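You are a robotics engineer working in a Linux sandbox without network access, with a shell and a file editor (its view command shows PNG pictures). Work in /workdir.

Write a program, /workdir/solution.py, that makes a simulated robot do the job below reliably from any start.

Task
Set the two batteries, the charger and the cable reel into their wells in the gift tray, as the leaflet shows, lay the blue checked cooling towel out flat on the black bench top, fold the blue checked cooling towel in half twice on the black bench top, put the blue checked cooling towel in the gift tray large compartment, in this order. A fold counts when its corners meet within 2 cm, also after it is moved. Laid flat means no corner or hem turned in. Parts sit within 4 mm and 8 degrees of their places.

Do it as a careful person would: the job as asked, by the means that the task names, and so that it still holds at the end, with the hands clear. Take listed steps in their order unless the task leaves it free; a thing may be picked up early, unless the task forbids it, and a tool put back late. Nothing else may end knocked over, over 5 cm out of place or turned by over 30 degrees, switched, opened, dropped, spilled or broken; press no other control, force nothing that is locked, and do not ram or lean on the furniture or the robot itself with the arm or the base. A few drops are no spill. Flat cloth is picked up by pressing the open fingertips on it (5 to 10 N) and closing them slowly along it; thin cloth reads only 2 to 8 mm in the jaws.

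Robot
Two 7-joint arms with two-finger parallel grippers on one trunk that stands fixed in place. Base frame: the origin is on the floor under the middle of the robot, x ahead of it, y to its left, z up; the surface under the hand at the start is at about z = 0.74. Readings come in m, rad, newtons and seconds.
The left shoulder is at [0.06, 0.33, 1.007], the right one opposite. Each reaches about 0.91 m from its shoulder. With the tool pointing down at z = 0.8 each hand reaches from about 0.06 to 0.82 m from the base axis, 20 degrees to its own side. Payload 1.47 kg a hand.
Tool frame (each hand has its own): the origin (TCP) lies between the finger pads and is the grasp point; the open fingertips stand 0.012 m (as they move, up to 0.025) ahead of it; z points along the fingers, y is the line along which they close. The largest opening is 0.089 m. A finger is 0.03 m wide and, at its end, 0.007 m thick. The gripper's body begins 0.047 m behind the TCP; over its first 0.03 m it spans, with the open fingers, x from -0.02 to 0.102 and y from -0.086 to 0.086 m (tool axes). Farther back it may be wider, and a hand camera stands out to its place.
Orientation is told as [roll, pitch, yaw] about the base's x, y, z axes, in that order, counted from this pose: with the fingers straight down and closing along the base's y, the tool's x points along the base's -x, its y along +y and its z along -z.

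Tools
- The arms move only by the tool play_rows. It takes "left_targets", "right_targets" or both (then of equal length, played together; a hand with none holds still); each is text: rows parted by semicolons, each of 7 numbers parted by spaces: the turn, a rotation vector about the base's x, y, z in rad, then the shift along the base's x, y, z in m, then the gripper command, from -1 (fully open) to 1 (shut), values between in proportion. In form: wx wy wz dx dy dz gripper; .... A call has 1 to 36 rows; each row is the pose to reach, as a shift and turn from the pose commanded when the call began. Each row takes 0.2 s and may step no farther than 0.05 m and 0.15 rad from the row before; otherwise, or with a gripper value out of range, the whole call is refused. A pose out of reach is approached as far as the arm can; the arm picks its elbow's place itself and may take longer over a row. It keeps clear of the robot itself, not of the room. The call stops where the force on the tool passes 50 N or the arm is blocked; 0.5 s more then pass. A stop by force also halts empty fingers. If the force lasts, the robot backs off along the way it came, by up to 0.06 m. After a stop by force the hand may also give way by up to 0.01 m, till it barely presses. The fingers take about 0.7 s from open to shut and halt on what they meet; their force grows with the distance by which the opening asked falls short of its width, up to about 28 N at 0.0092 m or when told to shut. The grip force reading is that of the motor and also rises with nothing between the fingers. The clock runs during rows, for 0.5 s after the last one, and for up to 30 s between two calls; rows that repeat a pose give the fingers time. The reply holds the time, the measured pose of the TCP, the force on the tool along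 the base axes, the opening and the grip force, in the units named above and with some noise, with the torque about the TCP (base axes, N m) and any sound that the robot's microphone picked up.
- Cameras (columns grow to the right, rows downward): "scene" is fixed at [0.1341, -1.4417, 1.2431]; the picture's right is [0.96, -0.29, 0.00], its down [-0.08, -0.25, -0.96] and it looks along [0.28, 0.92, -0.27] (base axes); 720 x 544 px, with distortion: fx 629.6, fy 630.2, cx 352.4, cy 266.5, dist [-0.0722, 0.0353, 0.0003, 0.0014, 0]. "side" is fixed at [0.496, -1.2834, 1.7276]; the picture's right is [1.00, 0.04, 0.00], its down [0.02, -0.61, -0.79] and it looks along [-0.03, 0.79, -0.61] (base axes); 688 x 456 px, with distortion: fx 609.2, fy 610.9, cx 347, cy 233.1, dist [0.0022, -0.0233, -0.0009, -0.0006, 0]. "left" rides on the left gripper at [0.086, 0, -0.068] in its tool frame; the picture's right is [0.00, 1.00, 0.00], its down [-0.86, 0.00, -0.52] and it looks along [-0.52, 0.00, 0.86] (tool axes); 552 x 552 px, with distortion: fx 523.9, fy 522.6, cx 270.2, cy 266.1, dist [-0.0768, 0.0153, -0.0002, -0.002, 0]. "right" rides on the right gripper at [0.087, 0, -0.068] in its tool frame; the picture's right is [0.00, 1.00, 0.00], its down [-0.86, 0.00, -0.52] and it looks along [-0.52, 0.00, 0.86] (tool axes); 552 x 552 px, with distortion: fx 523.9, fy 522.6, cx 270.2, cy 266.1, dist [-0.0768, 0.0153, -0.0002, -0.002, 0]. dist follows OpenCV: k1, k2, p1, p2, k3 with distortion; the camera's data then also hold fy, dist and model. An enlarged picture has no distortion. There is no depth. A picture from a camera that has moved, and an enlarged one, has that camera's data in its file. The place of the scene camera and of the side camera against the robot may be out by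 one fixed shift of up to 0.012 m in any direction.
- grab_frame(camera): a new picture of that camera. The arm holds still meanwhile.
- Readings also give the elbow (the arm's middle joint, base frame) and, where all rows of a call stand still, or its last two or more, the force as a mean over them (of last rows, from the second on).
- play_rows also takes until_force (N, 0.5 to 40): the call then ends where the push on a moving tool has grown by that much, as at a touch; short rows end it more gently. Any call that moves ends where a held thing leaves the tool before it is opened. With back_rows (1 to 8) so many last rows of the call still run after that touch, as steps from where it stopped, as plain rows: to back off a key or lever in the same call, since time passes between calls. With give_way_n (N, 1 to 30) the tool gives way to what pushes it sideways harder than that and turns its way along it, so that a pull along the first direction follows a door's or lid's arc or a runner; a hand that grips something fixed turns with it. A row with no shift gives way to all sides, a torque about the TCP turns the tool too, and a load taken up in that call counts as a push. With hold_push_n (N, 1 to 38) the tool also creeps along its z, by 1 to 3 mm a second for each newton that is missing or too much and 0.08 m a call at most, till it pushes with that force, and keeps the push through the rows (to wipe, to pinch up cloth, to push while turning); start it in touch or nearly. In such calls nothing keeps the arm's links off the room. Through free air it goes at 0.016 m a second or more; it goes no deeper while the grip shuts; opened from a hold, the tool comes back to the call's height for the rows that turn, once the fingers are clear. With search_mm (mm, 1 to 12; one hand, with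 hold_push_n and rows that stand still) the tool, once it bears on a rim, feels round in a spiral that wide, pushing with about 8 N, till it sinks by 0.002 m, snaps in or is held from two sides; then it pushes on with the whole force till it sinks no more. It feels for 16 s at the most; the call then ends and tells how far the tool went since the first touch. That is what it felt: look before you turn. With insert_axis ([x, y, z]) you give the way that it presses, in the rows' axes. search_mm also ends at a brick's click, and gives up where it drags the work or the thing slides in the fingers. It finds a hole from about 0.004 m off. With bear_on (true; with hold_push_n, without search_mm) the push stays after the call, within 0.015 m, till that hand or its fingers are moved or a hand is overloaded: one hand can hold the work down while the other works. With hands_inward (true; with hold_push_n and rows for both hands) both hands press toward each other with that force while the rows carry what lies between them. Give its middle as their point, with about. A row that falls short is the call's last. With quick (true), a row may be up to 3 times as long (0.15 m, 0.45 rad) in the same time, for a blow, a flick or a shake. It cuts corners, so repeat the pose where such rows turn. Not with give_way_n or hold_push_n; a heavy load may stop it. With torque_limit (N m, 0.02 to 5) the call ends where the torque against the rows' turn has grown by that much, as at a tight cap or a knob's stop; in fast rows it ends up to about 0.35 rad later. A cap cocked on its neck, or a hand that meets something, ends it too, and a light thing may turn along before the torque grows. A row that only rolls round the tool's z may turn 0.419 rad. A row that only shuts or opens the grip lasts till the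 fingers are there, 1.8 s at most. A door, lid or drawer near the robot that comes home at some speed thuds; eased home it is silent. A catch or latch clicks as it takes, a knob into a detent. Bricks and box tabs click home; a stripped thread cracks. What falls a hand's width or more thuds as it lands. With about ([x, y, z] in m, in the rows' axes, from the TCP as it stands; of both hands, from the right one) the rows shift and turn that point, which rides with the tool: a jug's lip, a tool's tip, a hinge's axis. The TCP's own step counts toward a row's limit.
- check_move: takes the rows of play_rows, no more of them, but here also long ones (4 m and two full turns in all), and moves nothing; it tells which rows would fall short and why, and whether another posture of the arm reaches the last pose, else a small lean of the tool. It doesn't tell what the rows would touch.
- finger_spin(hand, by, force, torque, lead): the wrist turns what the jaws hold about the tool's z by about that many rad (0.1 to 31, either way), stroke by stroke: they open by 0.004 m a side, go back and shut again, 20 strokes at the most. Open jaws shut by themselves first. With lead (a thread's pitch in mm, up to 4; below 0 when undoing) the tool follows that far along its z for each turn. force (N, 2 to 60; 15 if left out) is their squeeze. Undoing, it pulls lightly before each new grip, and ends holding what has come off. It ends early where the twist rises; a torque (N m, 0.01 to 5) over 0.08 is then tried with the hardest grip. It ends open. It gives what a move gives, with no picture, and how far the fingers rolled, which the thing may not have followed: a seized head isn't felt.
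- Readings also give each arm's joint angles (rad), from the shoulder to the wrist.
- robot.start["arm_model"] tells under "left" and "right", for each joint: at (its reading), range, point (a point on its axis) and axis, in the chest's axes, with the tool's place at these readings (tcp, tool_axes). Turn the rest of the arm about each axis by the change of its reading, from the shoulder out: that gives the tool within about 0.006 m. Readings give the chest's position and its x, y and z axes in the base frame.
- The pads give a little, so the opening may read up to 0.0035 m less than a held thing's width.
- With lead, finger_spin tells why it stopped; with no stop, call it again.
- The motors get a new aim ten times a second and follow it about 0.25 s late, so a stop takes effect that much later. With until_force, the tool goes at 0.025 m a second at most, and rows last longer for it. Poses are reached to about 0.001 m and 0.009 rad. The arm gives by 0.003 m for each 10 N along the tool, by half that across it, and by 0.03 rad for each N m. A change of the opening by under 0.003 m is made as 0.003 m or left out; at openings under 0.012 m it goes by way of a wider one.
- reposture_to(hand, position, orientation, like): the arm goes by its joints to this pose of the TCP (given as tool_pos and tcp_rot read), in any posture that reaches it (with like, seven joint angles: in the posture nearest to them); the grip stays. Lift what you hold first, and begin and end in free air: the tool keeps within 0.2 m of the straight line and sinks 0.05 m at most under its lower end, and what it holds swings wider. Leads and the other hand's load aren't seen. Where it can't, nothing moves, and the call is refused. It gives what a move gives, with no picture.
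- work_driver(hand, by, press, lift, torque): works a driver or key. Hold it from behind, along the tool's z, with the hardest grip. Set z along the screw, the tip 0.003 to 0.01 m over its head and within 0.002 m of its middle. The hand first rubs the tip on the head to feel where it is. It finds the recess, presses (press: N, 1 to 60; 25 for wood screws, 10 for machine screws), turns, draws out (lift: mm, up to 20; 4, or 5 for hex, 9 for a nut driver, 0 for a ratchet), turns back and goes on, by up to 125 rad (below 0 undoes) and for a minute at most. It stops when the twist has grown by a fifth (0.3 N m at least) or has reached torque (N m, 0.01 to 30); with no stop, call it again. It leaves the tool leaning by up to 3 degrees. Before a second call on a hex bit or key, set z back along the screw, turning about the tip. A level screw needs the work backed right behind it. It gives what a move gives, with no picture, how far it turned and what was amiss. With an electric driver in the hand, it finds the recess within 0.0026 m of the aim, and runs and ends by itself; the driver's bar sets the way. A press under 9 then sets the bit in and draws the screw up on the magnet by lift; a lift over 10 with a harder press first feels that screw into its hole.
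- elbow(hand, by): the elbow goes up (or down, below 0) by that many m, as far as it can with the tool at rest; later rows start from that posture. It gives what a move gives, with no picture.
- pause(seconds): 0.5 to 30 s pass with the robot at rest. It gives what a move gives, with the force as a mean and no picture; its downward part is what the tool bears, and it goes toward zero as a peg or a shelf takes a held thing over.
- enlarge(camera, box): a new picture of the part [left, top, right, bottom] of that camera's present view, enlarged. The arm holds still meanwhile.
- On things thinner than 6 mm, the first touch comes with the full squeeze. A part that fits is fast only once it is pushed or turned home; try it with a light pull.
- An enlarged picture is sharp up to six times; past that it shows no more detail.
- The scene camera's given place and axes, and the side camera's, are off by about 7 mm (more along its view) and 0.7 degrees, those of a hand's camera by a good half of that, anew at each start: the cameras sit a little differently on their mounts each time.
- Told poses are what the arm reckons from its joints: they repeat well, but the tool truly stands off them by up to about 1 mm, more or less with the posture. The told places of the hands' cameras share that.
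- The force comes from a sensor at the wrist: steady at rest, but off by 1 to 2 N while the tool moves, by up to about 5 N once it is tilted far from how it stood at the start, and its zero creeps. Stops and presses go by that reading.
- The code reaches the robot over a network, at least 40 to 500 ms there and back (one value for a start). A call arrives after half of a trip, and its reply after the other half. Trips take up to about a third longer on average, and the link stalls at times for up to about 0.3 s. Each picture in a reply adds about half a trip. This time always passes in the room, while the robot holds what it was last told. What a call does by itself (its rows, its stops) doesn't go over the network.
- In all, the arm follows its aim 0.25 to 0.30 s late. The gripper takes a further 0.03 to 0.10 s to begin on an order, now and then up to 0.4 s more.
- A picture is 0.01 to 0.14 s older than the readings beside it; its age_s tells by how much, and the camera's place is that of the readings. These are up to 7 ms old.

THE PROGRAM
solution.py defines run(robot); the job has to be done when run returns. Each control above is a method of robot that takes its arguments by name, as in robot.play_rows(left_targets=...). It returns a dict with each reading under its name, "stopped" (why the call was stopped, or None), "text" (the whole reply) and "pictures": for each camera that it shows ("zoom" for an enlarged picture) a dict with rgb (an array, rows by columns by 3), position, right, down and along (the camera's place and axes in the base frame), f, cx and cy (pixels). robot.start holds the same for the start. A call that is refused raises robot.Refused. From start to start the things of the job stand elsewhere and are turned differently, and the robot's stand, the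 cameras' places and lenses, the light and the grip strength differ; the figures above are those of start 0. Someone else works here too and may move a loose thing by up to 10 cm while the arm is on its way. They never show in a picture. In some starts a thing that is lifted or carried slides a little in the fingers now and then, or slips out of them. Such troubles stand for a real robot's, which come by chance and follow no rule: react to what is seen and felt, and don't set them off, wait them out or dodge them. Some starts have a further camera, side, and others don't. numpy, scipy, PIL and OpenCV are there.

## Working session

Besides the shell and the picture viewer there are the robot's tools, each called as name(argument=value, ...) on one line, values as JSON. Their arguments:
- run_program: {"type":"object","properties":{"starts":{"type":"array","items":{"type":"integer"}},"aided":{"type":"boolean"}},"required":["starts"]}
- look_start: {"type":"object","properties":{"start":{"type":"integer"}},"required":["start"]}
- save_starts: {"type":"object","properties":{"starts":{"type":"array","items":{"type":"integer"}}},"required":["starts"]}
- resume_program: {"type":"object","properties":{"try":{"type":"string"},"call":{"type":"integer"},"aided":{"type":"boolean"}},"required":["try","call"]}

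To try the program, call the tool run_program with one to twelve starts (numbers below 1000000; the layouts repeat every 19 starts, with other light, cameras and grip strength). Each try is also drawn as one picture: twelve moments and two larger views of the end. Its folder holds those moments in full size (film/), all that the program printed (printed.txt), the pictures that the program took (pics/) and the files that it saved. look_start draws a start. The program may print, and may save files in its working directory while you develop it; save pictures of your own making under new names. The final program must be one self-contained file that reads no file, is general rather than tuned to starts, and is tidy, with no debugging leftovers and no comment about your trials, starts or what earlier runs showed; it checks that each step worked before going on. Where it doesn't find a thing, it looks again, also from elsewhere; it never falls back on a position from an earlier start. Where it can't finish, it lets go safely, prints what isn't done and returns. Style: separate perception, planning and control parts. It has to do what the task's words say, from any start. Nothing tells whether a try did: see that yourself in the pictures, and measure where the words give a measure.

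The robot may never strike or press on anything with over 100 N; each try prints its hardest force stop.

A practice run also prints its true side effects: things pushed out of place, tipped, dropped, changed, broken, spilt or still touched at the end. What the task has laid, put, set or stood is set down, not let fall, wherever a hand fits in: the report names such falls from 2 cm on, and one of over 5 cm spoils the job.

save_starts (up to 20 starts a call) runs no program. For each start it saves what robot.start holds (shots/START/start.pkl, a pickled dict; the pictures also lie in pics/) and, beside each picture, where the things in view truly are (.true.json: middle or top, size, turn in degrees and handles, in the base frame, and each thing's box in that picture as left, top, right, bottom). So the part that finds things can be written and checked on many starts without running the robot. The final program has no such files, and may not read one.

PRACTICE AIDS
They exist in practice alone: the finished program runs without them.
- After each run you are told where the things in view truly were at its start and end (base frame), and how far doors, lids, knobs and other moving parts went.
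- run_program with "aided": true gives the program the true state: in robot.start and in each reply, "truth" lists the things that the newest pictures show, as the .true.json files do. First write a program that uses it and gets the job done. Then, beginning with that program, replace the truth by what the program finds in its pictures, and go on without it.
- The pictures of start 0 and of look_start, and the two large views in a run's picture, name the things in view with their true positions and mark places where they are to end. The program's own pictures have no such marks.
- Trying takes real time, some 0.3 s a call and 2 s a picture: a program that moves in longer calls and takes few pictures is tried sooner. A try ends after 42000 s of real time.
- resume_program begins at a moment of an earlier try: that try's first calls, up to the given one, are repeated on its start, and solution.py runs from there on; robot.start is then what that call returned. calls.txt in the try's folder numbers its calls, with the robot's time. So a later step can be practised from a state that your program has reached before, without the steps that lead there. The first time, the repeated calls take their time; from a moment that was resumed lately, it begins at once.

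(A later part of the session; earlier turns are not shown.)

```bash
cd /workdir/dev; cat b_cloth.py c_cloth.py
```

```text
# ---------------------------------------------------------------- perception: the towel

TOWEL_LONG, TOWEL_SHORT = 0.395, 0.295
CHECK = 0.03
CLOTH_Z = BENCH_Z + 0.001


def find_bench_edge(view):
    """How far ahead the bench begins, as told by the brown strip along its edge. None if that is not seen."""
    ahead = np.arange(0.12, 0.6, 0.002)
    x, y = np.meshgrid(ahead, view.on_level(view.middle, BENCH_Z)[0, 1] + np.linspace(-0.1, 0.1, 51), indexing="ij")
    points = np.dstack([x, y, np.full(x.shape, BENCH_Z)])
    red, _, blue = np.moveaxis(view.sample(points), -1, 0)
    brown = ndimage.uniform_filter1d(np.median((red - blue) / (red + blue + 10), axis=1), 3)
    ridge = (brown - np.maximum(np.roll(brown, 6), np.roll(brown, -6))) * (view.shows(points, 15).mean(axis=1) > 0.7)
    return ahead[ridge.argmax()] if ridge.max() > 0.05 else None


@dataclass(eq=False)
class Corner:
    """A corner of the towel's outline. `blunt` is how much of its tip is missing (m)."""
    p: np.ndarray
    inward: np.ndarray
    blunt: float = 0.0
    score: float = 0.0

    def gap_to(self, other):
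        return np.linalg.norm(self.p - other.p)


@dataclass
class Shape:
    """The four-sided figure that an outline follows, counter-clockwise from its near right corner.

    `ragged` is how far the outline strays from its sides, away from the corners."""
    corners: list
    ragged: float

    @property
    def points(self):
        return np.array([corner.p for corner in self.corners])

    @property
    def sides(self):
        return np.linalg.norm(np.roll(self.points, -1, axis=0) - self.points, axis=1)

    def middle_of(self, side):
        """The middle of a side, facing inward."""
        index = ("right", "far", "left", "near").index(side)
        a, b = self.points[index], self.points[(index + 1) % 4]
        return Corner((a + b) / 2, left_of(unit(b - a)))

    def misfit(self, depth, width):
        """How far its sides are from those of a rectangle that is this deep and this wide."""
        return np.abs(self.sides - [depth, width, depth, width]).max()


def fit_line(points):
    """A point on the best line through some points, its direction from first to last, and the scatter."""
    middle = points.mean(axis=0)
    _, spread, axes = np.linalg.svd(points - middle, full_matrices=False)
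    return middle, axes[0] * np.sign(axes[0] @ (points[-1] - points[0])), spread[1] / math.sqrt(len(points))


def crossing(a, along_a, b, along_b):
    return a + along_a * ((b - a) @ left_of(along_b)) / (along_a @ left_of(along_b))


class Sheet:
    """The towel as one picture shows it, mapped onto a level plane. `allowed` tells where it may lie."""
    SPACING = 0.002

    def __init__(self, view, allowed, z=CLOTH_Z):
        self.view, self.z = view, z
        middle = view.on_level(view.middle, z)[0]
        self.cell = max(np.linalg.norm(at_height(middle, z) - view.centre) / 480, 0.0005)
        self.origin = middle - 340 * self.cell
        grid = self.origin + self.cell * np.stack(np.meshgrid(np.arange(680), np.arange(680)), axis=-1)
        grid = np.dstack([grid, np.full(grid.shape[:2], z)])
        self.rgb = cv2.GaussianBlur(view.sample(grid), (0, 0), 0.8)
        self.known = view.shows(grid) & allowed(grid)
        self.blueness = (self.rgb[..., 2] - self.rgb[..., 0]) / (self.rgb[..., 2] + self.rgb[..., 0] + 20)
        self.mask = self._segment()
        self.area = self.mask.sum() * self.cell ** 2
        self.outline, self.sure = self._trace()

    def _segment(self):
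        blue = self.known & (self.blueness > 0.17) & (self.rgb[..., 2] > 50)
        if blue.sum() < 100:
            return np.zeros_like(blue)
        light = self.rgb[..., 2]
        size = round(0.07 / self.cell) | 1
        near = cv2.dilate(blue.astype(np.uint8), np.ones((size, size))) > 0
        ground = np.median(light[self.known & ~near]) if (self.known & ~near).any() else 40.0
        level = ground + 0.4 * (np.median(light[blue]) - ground)
        mask = self.known & near & ((light > level) | (self.blueness > 0.12) & (light > (level + ground) / 2))
        labels, count = ndimage.label(cv2.morphologyEx(mask.astype(np.uint8), cv2.MORPH_OPEN, np.ones((3, 3))))
        if not count:
            return np.zeros_like(blue)
        return ndimage.binary_fill_holes(labels == 1 + np.argmax(ndimage.sum(blue, labels, range(1, count + 1))))

    def _trace(self):
        """The outline, counter-clockwise at even spacing, and where it is not just the end of the view."""
        contours, _ = cv2.findContours(self.mask.astype(np.uint8), cv2.RETR_EXTERNAL, cv2.CHAIN_APPROX_NONE)
        if self.area < 4e-4:
            return np.zeros((0, 2)), np.zeros(0, bool)
        cells = max(contours, key=len).reshape(-1, 2)[::-1]
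        points = self.origin + self.cell * ndimage.gaussian_filter1d(cells.astype(float), 1.0, axis=0, mode="wrap")
        run = np.concatenate([[0], np.cumsum(np.linalg.norm(np.diff(points, axis=0), axis=1))])
        at = np.arange(0, run[-1], self.SPACING)
        outline = np.column_stack([np.interp(at, run, points[:, k]) for k in (0, 1)])
        return outline, self.value(cv2.erode(self.known.astype(np.uint8), np.ones((7, 7))), outline) > 0

    def value(self, image, points):
        cells = np.clip(np.round((np.asarray(points) - self.origin) / self.cell).astype(int), 0, len(image) - 1)
        return image[cells[..., 1], cells[..., 0]]

    def check_waves(self, p, first, second, size=CHECK):
        """The check's waves along two directions in a square patch: size near 1 where it lies flat and square."""
        steps = np.arange(0.002, 0.002 + size, 0.001) + 0.0005
        patch = self.value(self.blueness, p + steps[:, None, None] * first + steps[:, None] * second)
        patch = (patch - patch.mean()) / (patch.std() + 1e-3)
        wave = np.exp(-2j * math.pi * steps / CHECK)
        return 2.3 * np.array([(patch.mean(axis=1) * wave).mean(), (patch.mean(axis=0) * wave).mean()]) * math.sqrt(2)

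    def corner_at(self, index, skip, span):
        """The corner formed by the outline's stretches before and after a point, if they are square."""
        lines = []
        for way in (1, -1):
            at = (index + way * np.arange(round(skip / self.SPACING), round(span / self.SPACING) + 1)) % len(self.outline)
            if not self.sure[at].all():
                return None
            lines.append(fit_line(self.outline[at]))
        (a, first, rough_a), (b, second, rough_b) = lines
        skew = wrap(angle_of(second) - angle_of(first) - math.pi / 2)
        if abs(skew) > 0.4 or max(rough_a, rough_b) > 0.0015:
            return None
        p, inward = crossing(a, first, b, second), unit(first + second)
        score = np.abs(self.check_waves(p, first, second)).min() - 1.2 * abs(skew) - 250 * max(rough_a, rough_b)
        return Corner(p, inward, self.bluntness(p, inward), score)

    def bluntness(self, p, inward):
        offsets = self.outline - p
        return max(0.0, np.min(offsets[np.linalg.norm(offsets, axis=1) < 0.06] @ inward, initial=0.06))

    def corners(self):
        """The outline's square corners at which the check runs with both edges, best first."""
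        count, found = len(self.outline), []
        if count < 60:
            return []
        before, after = self.outline - np.roll(self.outline, 15, axis=0), np.roll(self.outline, -15, axis=0) - self.outline
        turn = np.arctan2(before[:, 0] * after[:, 1] - before[:, 1] * after[:, 0], np.sum(before * after, axis=1))
        for index in np.flatnonzero(turn > 0.7)[::2]:
            for skip, span, handicap in ((0.005, 0.03, 0.1), (0.006, 0.05, 0.0), (0.02, 0.06, 0.1)):
                corner = self.corner_at(index, skip, span)
                if corner and corner.blunt < 0.03:
                    found.append(replace(corner, score=corner.score - handicap))
        found.sort(key=lambda corner: -corner.score)
        best = []
        for corner in found:
            if corner.score > -0.2 and all(np.linalg.norm(corner.p - other.p) > 0.025 for other in best):
                best.append(corner)
        return best

    def tip_at(self, p):
        """The outline's point `p` as a corner that faces the cloth around it."""
        cloth = self.origin + self.cell * np.argwhere(self.mask)[::7, ::-1]
        return Corner(p, unit((cloth[np.linalg.norm(cloth - p, axis=1) < 0.05] - p).sum(axis=0)))

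    def tip_farthest_from(self, p):
        tip = self.tip_at(self.outline[np.argmax(np.linalg.norm(self.outline - p, axis=1))])
        return next((corner for corner in self.corners if corner.score > 0.6 and corner.gap_to(tip) < 0.02), tip)

    def shape(self):
        """The four-sided figure that fits the outline, or None where that is nothing like a rectangle."""
        if len(self.outline) < 60:
            return None
        box = cv2.minAreaRect(np.float32(self.outline * 1000))
        if self.area < 0.75e-6 * box[1][0] * box[1][1]:
            return None
        points = cv2.boxPoints(box).astype(float) / 1000
        points = points[np.argsort([angle_of(p - points.mean(axis=0)) for p in points])]
        for band in (0.04, 0.012, 0.006):
            lines, ragged = [], 0.0
            for a, b in zip(points, np.roll(points, -1, axis=0)):
                along, off = ((self.outline - a) @ np.column_stack([unit(b - a), left_of(unit(b - a))])).T
                beside = (along > 0.022) & (along < np.linalg.norm(b - a) - 0.022) & (off < 0.06)
                near = np.flatnonzero(beside & (np.abs(off) < band))
                if len(near) < 12:
                    return None
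                lines.append(fit_line(self.outline[near[np.argsort(along[near])]])[:2])
                ragged = max(ragged, np.abs(off[beside]).max())
            points = np.array([crossing(*lines[k - 1], *lines[k]) for k in range(4)])
        inwards = [unit(lines[k][1] - lines[k - 1][1]) for k in range(4)]
        return Shape([Corner(p, inward, self.bluntness(p, inward)) for p, inward in zip(points, inwards)], ragged)


# ---------------------------------------------------------------- planning: the towel

HANGING = math.hypot(TOWEL_LONG, TOWEL_SHORT)


@dataclass
class WorkArea:
    """The free part of the bench, left of the tray, where the towel is laid out with its long edges across."""
    edge: float
    tray: Tray

    @property
    def right(self):
        return self.tray.centre[1] + TRAY_HALF[1]

    @property
    def far(self):
        return self.edge + 0.03 + TOWEL_SHORT

    @property
    def middle(self):
        """As far from the tray and the leaflet as the right arm's reach allows."""
        x, y = SHOULDER["right"]
        in_reach = y + math.sqrt(max(0.68 ** 2 - (self.far - x) ** 2, 0.0)) + TOWEL_LONG / 2
        return max(np.clip(in_reach, self.right + 0.24, self.right + 0.33), 0.03)

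    @property
    def centre(self):
        return np.array([self.far - TOWEL_SHORT / 2, self.middle])

    def shows_bench(self, view, points):
        """Which points on the bench are hidden by neither the tray nor the leaflet."""
        free = points[..., 0] > self.edge + 0.002
        for height in (0.0, 0.03, 0.1, 0.2):
            above = points + (view.centre - points) * height / (view.centre[2] - BENCH_Z)
            free &= ~self.tray.covers(above, 0.004) if height < 0.05 else True
            free &= ~self.tray.in_leaflet_zone(above)
        return free


def tip_pose(hand, xy, height, yaw, lean=(0.0, 0.0), opening=0.0):
    """The pose that has the fingertips at this height over a spot on the bench."""
    tips, lead = at_height(xy, BENCH_Z + height), fingertip_lead(opening)
    pose = within_reach(hand, Pose(tips + lead * UP, yaw, lean, opening))
    return pose.but(p=tips - lead * pose.axes[:, 2])


def tips_of(pose):
    """Where the fingertips are, with their height counted from the bench."""
    return pose.p + fingertip_lead(pose.opening) * pose.axes[:, 2] - BENCH_Z * UP


def jaw_yaw(hand, spot, turn=0.0):
    """The yaw that sets the jaws across the cloth's edge and leaves the wrist most play for a turn."""
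    return wrap(angle_of(spot.inward) + math.pi / 2, middle_yaw(hand, spot.p) - turn / 2, math.pi)


def leading_yaw(hand, spot):
    """The yaw that has the inner finger on the side from which the wrist can make every turn of a lay."""
    middle = middle_yaw(hand, spot.p)
    return np.clip(wrap(angle_of(spot.inward) - math.pi / 2, middle), middle - 2.8, middle + 2.8)


@dataclass
class Grip:
    """A way to pinch cloth: the inner finger holds it down while the outer one sweeps its edge up into a loop.

    `depth` is how far inside the edge the inner finger stands, `thick` how thick the cloth lies there."""
    opening: float
    depth: float
    push: float
    thick: float

    def pose(self, hand, spot, yaw, opening, height):
        lean = -spot.inward * self.thick / (max(opening, 0.018) + 0.007)
        return tip_pose(hand, spot.p + spot.inward * (self.depth - opening / 2), height, yaw, lean, opening)

    def start(self, hand, spot, yaw):
        return self.pose(hand, spot, yaw, self.opening, 0.005 + self.thick)

    def levelled(self, lever):
        """The grip tipped toward the finger that bears less, given how far inward of their middle the load acts."""
        return replace(self, thick=self.thick + (0.0006 + 0.1 * self.thick) * np.clip((lever - 0.007) / 0.02, -1, 1))

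    def closing(self, hand, spot, yaw, height):
        return [self.pose(hand, spot, yaw, opening, height + 0.0005 * (opening - self.opening) / self.opening)
                for opening in np.linspace(self.opening, 0.01 + self.thick, 7)[1:]]


CORNER_GRIP = Grip(0.05, 0.032, 7, 0.0008)
TWO_LAYER_GRIP = Grip(0.052, 0.036, 9, 0.002)
FOUR_LAYER_GRIP = Grip(0.056, 0.038, 9, 0.004)


def bearing_point(load, pose):
    """Where, counted from between the fingertips, a load on them (force, torque about the TCP) acts."""
    moment = load[3:] - np.cross(fingertip_lead(pose.opening) * pose.axes[:, 2], load[:3])
    return left_of(moment[:2]) / max(load[2], 2.0)


def can_pinch(hand, corner, tray):
    pose = CORNER_GRIP.start(hand, corner, jaw_yaw(hand, corner))
    return np.linalg.norm(pose.lean) < 0.07 and not tray.covers(pose.p, 0.045)


def side_by_side(xy, height, span, yaws):
    return {hand: tip_pose(hand, (xy[0], xy[1] + SIDE[hand] * span / 2), height, yaws[hand]) for hand in HANDS}


def as_paths(stations):
    return {hand: [poses[hand] for poses in stations] for hand in stations[0]}


def laying_line(start, end, length):
    """Places and heights along which a hanging cloth is laid down, dragging its lower end a little."""
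    way = unit(end - start)
    return [(start, length + 0.03), (end - way * length, length - 0.01), (end - way * 0.03, 0.04), (end, 0.006)]


def fold_arc(hand, start, goal, turn, lean, rise, end_height):
    """The poses that take a held edge over to its goal, too low to lift the crease."""
    stations = ((0.06, 0.3 * rise, 0.0), (0.25, 0.8 * rise, 0.3), (0.5, rise, 0.6), (0.75, 0.8 * rise, 0.9),
                (0.92, 0.35 * rise, 1.0), (1.0, end_height, 1.0))
    origin = tips_of(start)[:2]
    return [tip_pose(hand, origin + (goal - origin) * share, height, start.yaw + turn * min(1.0, share / 0.9), lean * tip)
            for share, height, tip in stations]


def near_corners(sheet, area):
    """The two corners at the ends of the near long edge, by hand, if they are to be seen."""
    corners = [corner for corner in sheet.corners if corner.score > 0.6]
    if sheet.shape and sheet.area > 0.8 * TOWEL_LONG * TOWEL_SHORT:
        corners += [corner for corner in sheet.shape.corners if corner.blunt < 0.02]
    for left, right in itertools.permutations(corners, 2):
        across = angle_of(left.p - right.p)
        if (abs(left.gap_to(right) - TOWEL_LONG + 0.02) < 0.04 and math.sin(across) > 0.3
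                and left.inward @ heading(across - 2.36) > 0.9 and right.inward @ heading(across - 0.79) > 0.9
                and can_pinch("left", left, area.tray) and can_pinch("right", right, area.tray)):
            return {"left": left, "right": right}
    return None


def lies_on_top(sheet, corner):
    """Whether, of a towel folded along a diagonal, the half with its near right corner is the upper one."""
    along = heading(angle_of(corner.inward) + math.pi / 4)
    other = heading(angle_of(along) - 0.29)
    overlap = corner.p + 0.15 * along - 0.08 * left_of(along)
    strengths = [np.abs(sheet.check_waves(overlap - 0.045 * (way - left_of(way)), way, -left_of(way), 0.09)).sum()
                 for way in (along, other)]
    note("on top", strengths)
    return strengths[0] > strengths[1]
```

```bash
cd /workdir/dev; cat e_cloth.py dbg2.py x5.py x9.py x10.py
```

```text
# ---------------------------------------------------------------- the job: handling cloth

class Slipped(Exception):
    """The towel is not where the hands expect it."""


class ClothHandler:
    """Sees, pinches, carries and releases the towel."""

    def __init__(self, bench):
        self.bench, self.arms, self.eyes = bench, bench.arms, bench.eyes
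        self.area = WorkArea(bench.find_edge(), bench.tray)
        self.last_seen = self.area.centre + [0.1, 0.15]
        self.facing = {}

    def sheet(self, view, z=CLOTH_Z):
        return Sheet(view, functools.partial(self.area.shows_bench, view), z)

    def view_from_above(self, hand, xy, distance):
        target = at_height(xy, BENCH_Z)
        yaws = SIDE[hand] * math.pi * np.array([0.5, 1.5, 1.0])
        poses = [viewpoint(hand, target, distance, yaw, self.bench.tray, tilt=0.45) for yaw in yaws]
        pose = next(filter(None, poses), None)
        if pose:
            self.arms.approach({hand: pose})
        return self.sheet(self.eyes.look(hand))

    def survey(self, distance=0.52):
        """The whole towel as seen from above; it is searched for where it is not in its last place."""
        self.bench.park("right")
        shifts = itertools.product((0.0, 0.25), (0.0, 0.3, -0.3))
        for xy in [self.last_seen] + [self.area.centre + shift for shift in shifts]:
            for _ in range(3):
                sheet = self.view_from_above("left", xy, distance)
                if sheet.area < 0.003:
                    break
                aim, xy = xy, (sheet.outline.min(axis=0) + sheet.outline.max(axis=0)) / 2
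                if np.linalg.norm(xy - aim) < 0.05:
                    break
            if sheet.area > 0.003:
                self.last_seen = xy
                return sheet
        raise Unfinished("the towel was not found")

    def hover_over(self, grip, spots, yaws):
        """Brings open hands over spots on the towel's edge and returns these as seen from there."""
        self.arms.approach({hand: grip.start(hand, spot, yaws[hand]).shifted(0.075 * UP).but(opening=FULL_OPENING)
                            for hand, spot in spots.items()})
        seen = {}
        for hand, spot in spots.items():
            sheet = self.sheet(self.eyes.look(hand))
            if not len(sheet.outline) or np.linalg.norm(sheet.outline - spot.p, axis=1).min() > 0.022:
                raise Slipped
            seen[hand] = next((new for new in sheet.corners if new.score > 0.4 and new.gap_to(spot) < 0.015
                               and new.inward @ spot.inward > 0.9), spot)
            note("hover", hand, _D.n - 1, spot.p, (seen[hand].p - spot.p) * 1000, seen[hand].blunt * 1000, seen[hand].score)
        return seen

    def press_on(self, grip, spots, yaws):
        """Sets the open fingertips down and tips each hand until both its fingers bear.

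        Returns the grips as they then are, by hand."""
        arms, grips = self.arms, dict.fromkeys(spots, grip)
        starts = {hand: grip.start(hand, spot, yaws[hand]) for hand, spot in spots.items()}
        arms.move({hand: pose.shifted(0.02 * UP) for hand, pose in starts.items()}, step=0.02, settle=2)
        unloaded = {hand: arms.load(hand) for hand in spots}
        arms.move(starts, step=0.01)
        for _ in range(7):
            arms.move({hand: grips[hand].pose(hand, spot, yaws[hand], grip.opening, tips_of(arms.pose[hand])[2])
                       for hand, spot in spots.items()}, settle=3, hold_push_n=grip.push)
            levers = {hand: bearing_point(arms.load(hand) - unloaded[hand], arms.pose[hand]) @ spot.inward
                      for hand, spot in spots.items()}
            note("  touch", *[(grips[h].thick * 1000, tips_of(arms.pose[h])[2] * 1000, (arms.load(h) - unloaded[h])[2], levers[h] * 1000) for h in spots])
            uneven = [hand for hand in spots if not -0.05 < levers[hand] < 0.012]
            if not uneven:
                break
            grips.update({hand: grips[hand].levelled(levers[hand]) for hand in uneven})
        return grips

    def take(self, grip, spots, yaws):
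        """Pinches the towel at some spots and lifts them a little. Returns the hands' poses at the pinch."""
        arms = self.arms
        spots = self.hover_over(grip, spots, yaws)
        grips = self.press_on(grip, spots, yaws)
        arms.move({hand: grips[hand].closing(hand, spot, yaws[hand], tips_of(arms.pose[hand])[2])
                   for hand, spot in spots.items()}, hold_push_n=grip.push)
        arms.move({hand: arms.pose[hand].shifted(0.002 * UP) for hand in spots})
        arms.move({hand: arms.pose[hand].but(opening=0.0) for hand in spots})
        note("pinched", *[arms.opening(hand) * 1000 for hand in spots])
        pinched = {hand: arms.pose[hand] for hand in spots}
        self.carry({hand: tip_pose(hand, tips_of(pose) + at_height(spots[hand].inward * 0.003, 0.0), 0.02, pose.yaw)
                    for hand, pose in pinched.items()})
        self.facing.update({hand: yaws[hand] - angle_of(spot.inward) for hand, spot in spots.items()})
        return pinched

    def yaw_for(self, hand, inner):
        """The yaw that has a hand's inner finger on the given side."""
        return wrap(inner + self.facing[hand], middle_yaw(hand, self.area.centre))

    def holds(self, hand):
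        return self.arms.pose[hand].opening == 0 and self.arms.opening(hand) > 0.0004

    def carry(self, paths, step=0.03, **options):
        """Moves hands that hold the towel, and sees that they still do."""
        stopped = self.arms.move(paths, step=step, **options)
        if stopped or not all(map(self.holds, paths)):
            note("slipped", *[self.arms.opening(hand) * 1000 for hand in paths])
            raise Slipped

    def release(self, *hands, opening=0.05):
        arms = self.arms
        arms.move({hand: arms.pose[hand].but(opening=opening) for hand in hands}, jaw=0.012)
        arms.move({hand: arms.pose[hand].at_z(max(arms.pose[hand].p[2], 0.85)) for hand in hands})

    def put_down(self):
        """Lays whatever the hands still hold down in the work area and lets it go."""
        arms, area = self.arms, self.area
        holding = list(filter(self.holds, HANDS))
        for hand in set(HANDS) - set(holding[:1]):
            self.release(hand)
            self.bench.park(hand)
        for hand in holding[:1]:
            now = arms.pose[hand]
            line = laying_line(area.centre - [0.06, 0.0], area.centre + [0.14, 0.0], 0.2)
            stations = [(now.p[:2], HANGING), (line[0][0], HANGING), *line]
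            arms.move({hand: [tip_pose(hand, xy, max(height, 0.03), now.yaw) for xy, height in stations]}, step=0.03)
            self.release(hand)
            self.last_seen = area.centre

    def stroke(self, corners, layers=1):
        """Brushes outward over corners with closed fingers, just clear of the cloth, to turn their tips back out."""
        start, end = ({hand: tip_pose(hand, corner.p + corner.inward * depth, 0.0015 + 0.002 * layers,
                                      jaw_yaw(hand, corner))
                       for hand, corner in corners.items()} for depth in (0.045, -0.02))
        self.arms.approach({hand: pose.shifted(0.03 * UP) for hand, pose in start.items()})
        self.arms.move(as_paths([start, end]), step=0.01)
        self.arms.move({hand: pose.at_z(0.84) for hand, pose in end.items()})


# ---------------------------------------------------------------- the job: laying the towel out flat

class Spreader:
    """Gets two corners of a long edge into the hands and lays the towel out from them."""

    def __init__(self, cloth):
        self.cloth, self.arms, self.area = cloth, cloth.arms, cloth.area

    def lay_flat(self):
        """Returns the towel's shape once it lies flat in the work area."""
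        stroked = False
        for _ in range(LAPS):
            sheet = self.cloth.survey()
            shape = sheet.shape
            if shape and shape.misfit(TOWEL_SHORT, TOWEL_LONG) < 0.012 and shape.ragged < 0.009:
                doubtful = [corner for corner in shape.corners if corner.blunt > (0.0105 if stroked else 0.006)]
                if not doubtful and np.linalg.norm(shape.points.mean(axis=0) - self.area.centre) < 0.05:
                    return shape
                if doubtful and not stroked:
                    for corner in doubtful:
                        self.cloth.stroke({"left" if corner.p[1] > shape.points[:, 1].mean() else "right": corner})
                    stroked = True
                    continue
            stroked = False
            try:
                corners = near_corners(sheet, self.area)
                if corners:
                    self.turn_over(corners)
                else:
                    self.untangle(sheet)
            except Slipped:
                self.cloth.put_down()
        raise Unfinished("the towel does not lie flat")

    def draw_taut(self, xy, inner):
        """Lifts the towel clear in both hands and draws them apart. Returns their distance and their yaws."""
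        arms, cloth, height = self.arms, self.cloth, TOWEL_SHORT + 0.05
        apart = (arms.pose["left"].p - arms.pose["right"].p)[:2]
        span = min(np.linalg.norm(apart) - 0.02, 0.42)
        yaws = {hand: cloth.yaw_for(hand, inner[hand]) for hand in HANDS}
        closer = at_height(unit(apart) * 0.012, 0.0)
        cloth.carry({hand: within_reach(hand, arms.pose[hand].at_z(0.92).shifted(-SIDE[hand] * closer)) for hand in HANDS})
        cloth.carry(side_by_side(xy, height, span - 0.025, yaws), settle=2)
        slack = arms.force("right")[1] - arms.force("left")[1]
        while span < HANGING:
            cloth.carry(side_by_side(xy, height, span, yaws), settle=2)
            note("  span", span, arms.force("right")[1] - arms.force("left")[1] - slack)
            if arms.force("right")[1] - arms.force("left")[1] - slack > 1.0:
                break
            span += 0.008
        return span - 0.008, yaws

    def lay_out(self, left_inner):
        """Lays the towel down from the corners in both hands. False, with both held, if they are no neighbours."""
        area, cloth = self.area, self.cloth
        span, yaws = self.draw_taut((area.edge + 0.1, area.middle), {"left": left_inner, "right": -math.pi / 4})
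        if span > 0.39:
            return False
        line = laying_line(np.array([area.edge - 0.015, area.middle]), np.array([area.far - 0.02, area.middle]), 0.275)
        cloth.carry(as_paths([side_by_side(xy, height, span, yaws) for xy, height in line]))
        cloth.release(*HANDS)
        cloth.last_seen = area.centre
        return True

    def turn_over(self, corners):
        """Takes the near corners and lays the towel out anew, face down, with these at the far side."""
        self.cloth.take(CORNER_GRIP, corners, {hand: leading_yaw(hand, corner) for hand, corner in corners.items()})
        if not self.lay_out(math.pi / 4):
            raise Slipped

    def lay_triangle(self):
        """Lays the towel down folded along the diagonal that the hands hold, which shows its other two corners."""
        area, y = self.area, max(self.area.right + 0.29, 0.05)
        span, yaws = self.draw_taut((area.edge + 0.1, y), {"left": -math.pi / 2, "right": math.pi / 2})
        line = laying_line(np.array([area.edge + 0.03, y]), np.array([area.edge + 0.3, y]), 0.23)
        self.cloth.carry(as_paths([side_by_side(xy, max(height, 0.012), span, yaws) for xy, height in line]))

    def untangle(self, sheet):
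        """Hangs the towel from one corner, which shows another. With no corner to be seen, any tip will do."""
        cloth, area = self.cloth, self.area
        corner = next((c for c in sheet.corners if c.score > 1.0 and can_pinch("left", c, area.tray)), None)
        middle = sheet.outline.mean(axis=0)
        tips = sorted(sheet.outline[::10], key=lambda p: -np.linalg.norm(p - middle))
        first = corner or next(tip for tip in map(sheet.tip_at, tips) if can_pinch("left", tip, area.tray))
        note("first", bool(corner))
        cloth.take(CORNER_GRIP, {"left": first}, {"left": leading_yaw("left", first)})
        self.trail()
        if corner:
            self.take_second_corner()
        else:
            cloth.release("left")

    def trail(self):
        """Hangs the towel from the left hand and lays it down lengthwise, its far end toward the right hand."""
        now, area, yaw = self.arms.pose["left"], self.area, self.cloth.yaw_for("left", -math.pi / 2)
        start = np.array([area.edge + 0.2, max(area.right + 0.08, -0.12)])
        line = laying_line(start, start + [0.0, HANGING], HANGING - 0.04)
        self.cloth.carry({"left": [tip_pose("left", now.p[:2], 0.2, now.yaw), tip_pose("left", (start[0], now.p[1]), 0.45, yaw)]
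                          + [tip_pose("left", xy, max(height, 0.02), yaw) for xy, height in line]})
        self.cloth.last_seen = start + [0.0, HANGING / 2]

    def take_second_corner(self):
        """With one corner in the left hand, the right takes corners until the two hold a long edge."""
        cloth, arms = self.cloth, self.arms
        for _ in range(3):
            held = arms.pose["left"].p[:2]
            sheet = cloth.view_from_above("right", (self.area.edge + 0.17, held[1] - 0.31), 0.46)
            if not len(sheet.outline):
                raise Slipped
            note("second", _D.n - 1, [(c.score, np.linalg.norm(c.p - held)) for c in sheet.corners if c.score > 0.3], *(towel_truth() or []))
            neighbour = next((c for c in sheet.corners if c.score > 0.8 and 0.325 < np.linalg.norm(c.p - held) < 0.39
                              and c.inward @ heading(angle_of(held - c.p) - math.pi / 4) > 0.9
                              and can_pinch("right", c, self.area.tray)), None)
            if neighbour:
                cloth.take(CORNER_GRIP, {"right": neighbour}, {"right": leading_yaw("right", neighbour)})
                if self.lay_out(math.pi / 4 if lies_on_top(sheet, neighbour) else -0.75 * math.pi):
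                    return
            else:
                tip = sheet.tip_farthest_from(held)
                cloth.take(CORNER_GRIP, {"right": tip}, {"right": jaw_yaw("right", tip)})
            self.lay_triangle()
            cloth.release("right")
        cloth.release("left")


# ---------------------------------------------------------------- the job: folding and packing the towel

class Folder:
    """Folds the flat towel twice and puts it in the tray."""

    def __init__(self, cloth):
        self.cloth, self.arms, self.area = cloth, cloth.arms, cloth.area

    def fold_lengthwise(self, shape):
        """Takes the far corners onto the near ones."""
        near_right, far_right, far_left, near_left = shape.corners
        spots, targets = {"left": far_left, "right": far_right}, {"left": near_left, "right": near_right}
        turns = {hand: -SIDE[hand] * math.pi / 2 for hand in HANDS}
        starts = self.cloth.take(CORNER_GRIP, spots, {hand: jaw_yaw(hand, spots[hand], turns[hand]) for hand in HANDS})
        self.cloth.carry({hand: fold_arc(hand, starts[hand], target.p + target.inward * FOLD1, turns[hand],
                                         np.zeros(2), 0.1, 0.012) for hand, target in targets.items()}, step=0.02)
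        self.cloth.release(*HANDS, opening=0.04)
        peek(self.cloth, "released")
        self.cloth.stroke(targets, layers=2)
        self.cloth.last_seen = (shape.points.mean(axis=0) + (near_left.p + near_right.p) / 2) / 2
        return self.cloth.survey(0.45).shape

    def fold_across(self, shape):
        """Takes the left end, both layers of it, onto the right end."""
        spot, target = shape.middle_of("left"), shape.middle_of("right")
        start = self.cloth.take(TWO_LAYER_GRIP, {"left": spot}, {"left": jaw_yaw("left", spot)})["left"]
        turn = wrap(angle_of(-target.inward) - angle_of(spot.inward))
        self.cloth.carry({"left": fold_arc("left", start, target.p + FOLD2 * target.inward, turn,
                                           -0.3 * target.inward, 0.09, 0.02)}, step=0.025)
        self.cloth.release("left", opening=0.04)
        self.cloth.last_seen = (shape.points.mean(axis=0) + target.p) / 2
        return self.cloth.survey(0.35).shape

    def put_in_tray(self, shape):
        """Hangs the folded towel from its open end and lays it in the large compartment, toward the robot."""
        cloth, bench, spot = self.cloth, self.cloth.bench, shape.middle_of("right")
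        bench.park("left")
        bench.locate_tray()
        tray = bench.tray
        start = cloth.take(FOUR_LAYER_GRIP, {"right": spot}, {"right": jaw_yaw("right", spot, -math.pi / 2)})["right"]
        zoom(self.arms, "right", (76, 130, 476, 530))
        origin, yaw = tips_of(start)[:2], start.yaw + wrap(tray.yaw - angle_of(spot.inward))
        path = [tip_pose("right", origin + spot.inward * ahead, height, start.yaw) for ahead, height in ((0.05, 0.11), (0.14, 0.18), (0.16, 0.23))]
        along = heading(tray.yaw)
        end = tray.points([-0.068, 0.049, 0.0])[:2]
        cloth.carry({"right": path + [tip_pose("right", end + 0.18 * along, 0.22, yaw)]}, step=0.025, settle=3)
        scene(cloth, self.arms.pose["right"].p - 0.11 * UP, 70)
        cloth.carry({"right": [tip_pose("right", end + ahead * along, height, yaw, -tip * along) for ahead, height, tip in (
            (0.18, 0.175, 0.0), (0.13, 0.135, 0.2), (0.06, 0.085, 0.3), (0.015, 0.045, 0.3), (0.0, 0.022, 0.3))]}, step=0.02)
        cloth.release("right", opening=0.04)
        cloth.view_from_above("right", tray.points([0.0, 0.049, 0.0])[:2], 0.33)
        note("packed", _D.n - 1, tray.centre, *(towel_truth() or []))
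LAPS, FOLD1, FOLD2 = 5, 0.03, 0.04


# ---- debug layer (not in the final file)
import time, pickle
T0 = time.time()
np.set_printoptions(precision=3, suppress=True, linewidth=200)
def _fmt(x):
    if isinstance(x, (float, np.floating)): return "%.3f" % x
    if isinstance(x, (tuple, list)): return "(" + " ".join(_fmt(v) for v in x) + ")"
    return str(x)
def note(*a):
    with open("log.txt", "a") as f: f.write(" ".join(_fmt(x) for x in a) + "\n")
class _D: n = 0; calls = 0; truth = None; arms = None; area = None
_take0 = Arms._take
def _take(s, r): _D.arms = s; _take0(s, r)
Arms._take = _take
_move0 = Arms.move
def _move(s, paths, **k):
    r = _move0(s, paths, **k)
    for h, p in paths.items():
        g = p if isinstance(p, Pose) else list(p)[-1]
        if not r and 'hold_push_n' not in k and (np.linalg.norm(g.p - s.pose[h].p) > 0.009 or g.turn_to(s.pose[h]) > 0.05):
            note('SHORT', h, g.p, g.yaw, g.lean, s.pose[h].p, s.pose[h].yaw, s.pose[h].lean, s.reading[h + '_joint angles'])
    if r and 'changed by as much' not in r: note('STOP', r, s.reading['clock'], *[s.pose[h].p for h in paths])
    return r
Arms.move = _move
def _look(s, hand):
    r = s.robot.grab_frame(camera=hand)
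    pic = dict(r['pictures'][hand]); pic['truth'] = _D.truth = r.get('truth'); pic['mount'] = s.mount[hand]
    if _D.area: pic['area'] = (_D.area.edge, _D.area.tray.centre, _D.area.tray.yaw)
    pic['pose'] = {h: vars(p) for h, p in _D.arms.pose.items()}
    pickle.dump(pic, open('snap_%03d_%s.pkl' % (_D.n, hand), 'wb')); _D.n += 1
    return View(pic, s.mount[hand])
Eyes.look = _look
def trace(cls, *names):
    for name in names:
        def wrapped(*a, _f=getattr(cls, name), _n=name, **k):
            r = _f(*a, **k)
            d = (r.p, r.yaw, r.misfit * 1000) if isinstance(r, Part) else r if isinstance(r, (bool, float, type(None), np.bool_)) else type(r).__name__
            note('<', _n, 'snap', _D.n, 't %.0f real %.0f' % (_D.arms.reading['clock'], time.time() - T0), d)
            return r
        setattr(cls, name, wrapped)
_fm = fit_mount
def fit_mount(s):
    m, e = _fm(s); note('mount', s[0][1].kind.name, (m * 1000).round(1), e.round(1)); return m, e
trace(Bench, 'get_to_know')
trace(PartSetter, 'try_to_set')
def check_held(e, tray, old, o):
    ts = [t for t in _D.truth or [] if e.kind.name in t['name']]
    t = min(ts, key=lambda t: np.linalg.norm(t['centre'] - e.p), default=None)
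    note('held', e.kind.name[:3], _D.n - 1, t and ((t['centre'] - e.p) * 1000).round(1), t and t['tilt'], 'o', o, 'tray', ((tray.centre - old.centre) * 1000).round(1), tray.quality)
STILL = 1.0
def towel_truth():
    t = [t for t in _D.truth or [] if 'towel' in t['name']]
    if not t: return t
    c = np.array(t[0]['own_corners']); d = np.linalg.norm(c[:, None] - c, axis=2).max()
    return (str(c.round(3).tolist()).replace(' ', ''), t[0].get('lies_open'), 'spread %.0f' % (d * 1000) if d < 0.1 else '')
def resumed_bench(robot):
    """Rebuilds the program's state at a resumed moment from /workdir/dev/state."""
    b = Bench(robot)
    for h, sg in (('left', 1), ('right', -1)):
        j = robot.start[h + '_joint angles']
        b.arms.pose[h].yaw = wrap(b.arms.pose[h].yaw, angle_of(wrist_offset(h, b.arms.pose[h])) + sg * (math.pi + j[6]))
        if b.arms.opening(h) < 0.012 and robot.start[h + '_grip_force'] > 10: b.arms.pose[h].opening = 0.
    return b
trace(ClothHandler, 'stroke')
trace(Spreader, 'lay_out', 'lay_triangle', 'trail')
_sv = ClothHandler.survey
def _survey(s, *a, **k):
    _D.area = s.area
    r = _sv(s, *a, **k); sh = r.shape
    note('survey', _D.n - 1, 'call', _D.calls, r.area / TOWEL_LONG / TOWEL_SHORT, sh and ((sh.sides * 1000).round(), round(sh.ragged * 1000), [round(c.blunt * 1000) for c in sh.corners]), *(towel_truth() or [])); return r
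ClothHandler.survey = _survey
def zoom(a, h, box=(176, 270, 376, 470)):
    r = a.robot.enlarge(camera=h, box=list(box))
    pic = dict(r['pictures']['zoom']); pic['truth'] = _D.truth = r.get('truth')
    pickle.dump(pic, open('snap_%03d_z%s.pkl' % (_D.n, h[0]), 'wb')); _D.n += 1
def peek(cloth, tag, hand='left'):
    cloth.eyes.look(hand); note(tag, _D.n - 1, *(towel_truth() or []), *[(tips_of(cloth.arms.pose[h]), cloth.arms.force(h)) for h in HANDS if cloth.holds(h)])
class Counting:
    def __init__(s, robot): s._r = robot
    def __getattr__(s, n):
        v = getattr(s._r, n)
        if n in ('start', 'Refused'): return v
        def f(**k):
            _D.calls += 1; return v(**k)
        return f
def scene(c, p, half=45, cam='scene'):
    pic = c.arms.robot.grab_frame(camera=cam)['pictures'][cam]; u, v = View(pic).pixels(p)
    r = c.arms.robot.enlarge(camera=cam, box=[int(u - half), int(v - half), int(u + half), int(v + half)])
    pic = dict(r['pictures']['zoom']); pic['truth'] = _D.truth = r.get('truth')
    pickle.dump(pic, open('snap_%03d_zs.pkl' % _D.n, 'wb')); _D.n += 1
_tr0 = Arms.travel
def _travel(s, goals, clear=0.0):
    j0 = {h: s.reading[h + '_joint angles'] for h in goals}
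    r = _tr0(s, goals, clear)
    for h in goals:
        j = s.reading[h + '_joint angles']
        if JOINTS and (abs(j[2]) > 0.7 or abs(j[4]) > 0.7): note('J', h, s.pose[h].p, s.pose[h].yaw, np.round(j0[h][:6], 1), np.round(j[:6], 1))
    return r
Arms.travel = _travel
JOINTS = False
def true_part(kind, xy):
    ts = [t for t in _D.truth or [] if kind.name in t['name']]
    if kind is BATTERY and len(ts) > 1: return [(t['centre'], t['tilt']) for t in ts]
    return [(t['centre'], t['yaw'], t['tilt']) for t in ts]
trace(PartSetter, 'clear_tray', 'take_out')
def run(robot):
    b = Bench(Counting(robot)); c = None
    try:
        b.get_to_know()
        PartSetter(b).set_all()
        c = ClothHandler(b); note('edge', c.area.edge, c.area.middle)
        pickle.dump((b.tray.centre, b.tray.yaw, b.eyes.mount, c.area.edge), open('state.pkl', 'wb'))
        shape = Spreader(c).lay_flat()
        f = Folder(c)
        for step in (f.fold_lengthwise, f.fold_across, f.put_in_tray):
            if shape is None: break
            note('==', step.__name__)
            shape = step(shape)
    except (Unfinished, Slipped) as e:
        note('END', repr(e))
        if c: c.survey()
from scipy.interpolate import CubicSpline
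def sim(pts, th, L=0.15, n=60):
    pts=np.array(pts); s=np.r_[0,np.cumsum(np.linalg.norm(np.diff(pts,axis=0),axis=1))]
    P=CubicSpline(s,pts)(np.linspace(0,s[-1],n)); T=[th]
    for a,b in zip(P,P[1:]):
        T.append(T[-1]+(b-a)@left_of(heading(T[-1]))/L)
    return P,np.array(T)
def transfer(cloth, shape, hand):
    bench, spot = cloth.bench, shape.corners[2]; a = cloth.arms
    bench.park("left")
    tray = bench.tray
    start = cloth.take(FOUR_LAYER_GRIP, {hand: spot}, {hand: jaw_yaw(hand, spot, -2.0)})[hand]
    th = angle_of(spot.p - shape.points[0])
    pts = [tips_of(start)[:2]] + [tray.centre + p for p in [(-.02,.52),(.04,.48),(.035,.41),(-.05,.32),(-.16,.23),(-.185,.14),(-.12,.07),(.075,0)]]
    P, T = sim(pts, th)
    H = np.interp(np.arange(60), [0, 30, 40, 52, 59], [0.04, 0.04, 0.065, 0.065, 0.03])
    for lo, hi in ((1, 15), (15, 30), (30, 42), (42, 51), (51, 60)):
        cloth.carry({hand: [tip_pose(hand, P[k], H[k], start.yaw + T[k] - th, 0.25 * heading(T[k]) * min(1, k / 5, (62 - k) / 8)) for k in range(lo, hi)]}, step=0.025)
        scene(cloth, a.pose[hand].p - at_height(0.1 * heading(T[hi - 1]), 0.05), 80); note('at', P[hi - 1], math.degrees(T[hi - 1]), *(towel_truth() or []))
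    cloth.release(hand, opening=0.04)
    cloth.view_from_above(hand, tray.points([0.0, 0.049, 0.0])[:2], 0.33)
    note("packed", _D.n - 1, tray.centre, *(towel_truth() or []))
def run(robot):
    name, c = resume(robot); a = c.arms
    shape = c.sheet(c.eyes.look('left')).shape
    transfer(c, shape, V[name])
V = {'039s18': 'right', '038s3': 'left'}
import random
def run(robot):
    b = Bench(Counting(robot)); ps = PartSetter(b)
    rng = random.Random(int(robot.start['left_tool_pos'][0] * 1e5) + SEED)
    ins0 = PartSetter.insert; todo = {id(w): 1 for w in WELLS}
    def insert(s, held, well):
        a, h = s.arms, s.hand
        if todo[id(well)] <= 0: return ins0(s, held, well)
        todo[id(well)] -= 1
        at = a.pose[h]; goal = pose_to_set(h, at, held, b.tray.seat(well)).at_z(at.p[2])
        way = (at.p - goal.p); d = min(np.linalg.norm(way), rng.choice([0.015, 0.04, 0.06, 0.1, 0.17]) * rng.uniform(0.6, 1.2))
        a.travel({h: at.toward(goal, 1 - d / np.linalg.norm(way))}, clear=at.p[2])
        a.move({h: a.pose[h].but(opening=held.kind.width + 0.008)}, jaw=0.1, settle=2)
        s.eyes.look(h); note('DROPPED', held.kind.name, _D.n - 1, b.tray.local(a.pose[h].p), true_part(held.kind, 0))
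        s.let_go(); return False
    PartSetter.insert = insert
    try:
        b.get_to_know(); ps.set_all(); note('DONE')
    except Unfinished as e: note('END', repr(e))
    b.look_at('right', b.tray.centre, 0.4)
SEED = 0
```

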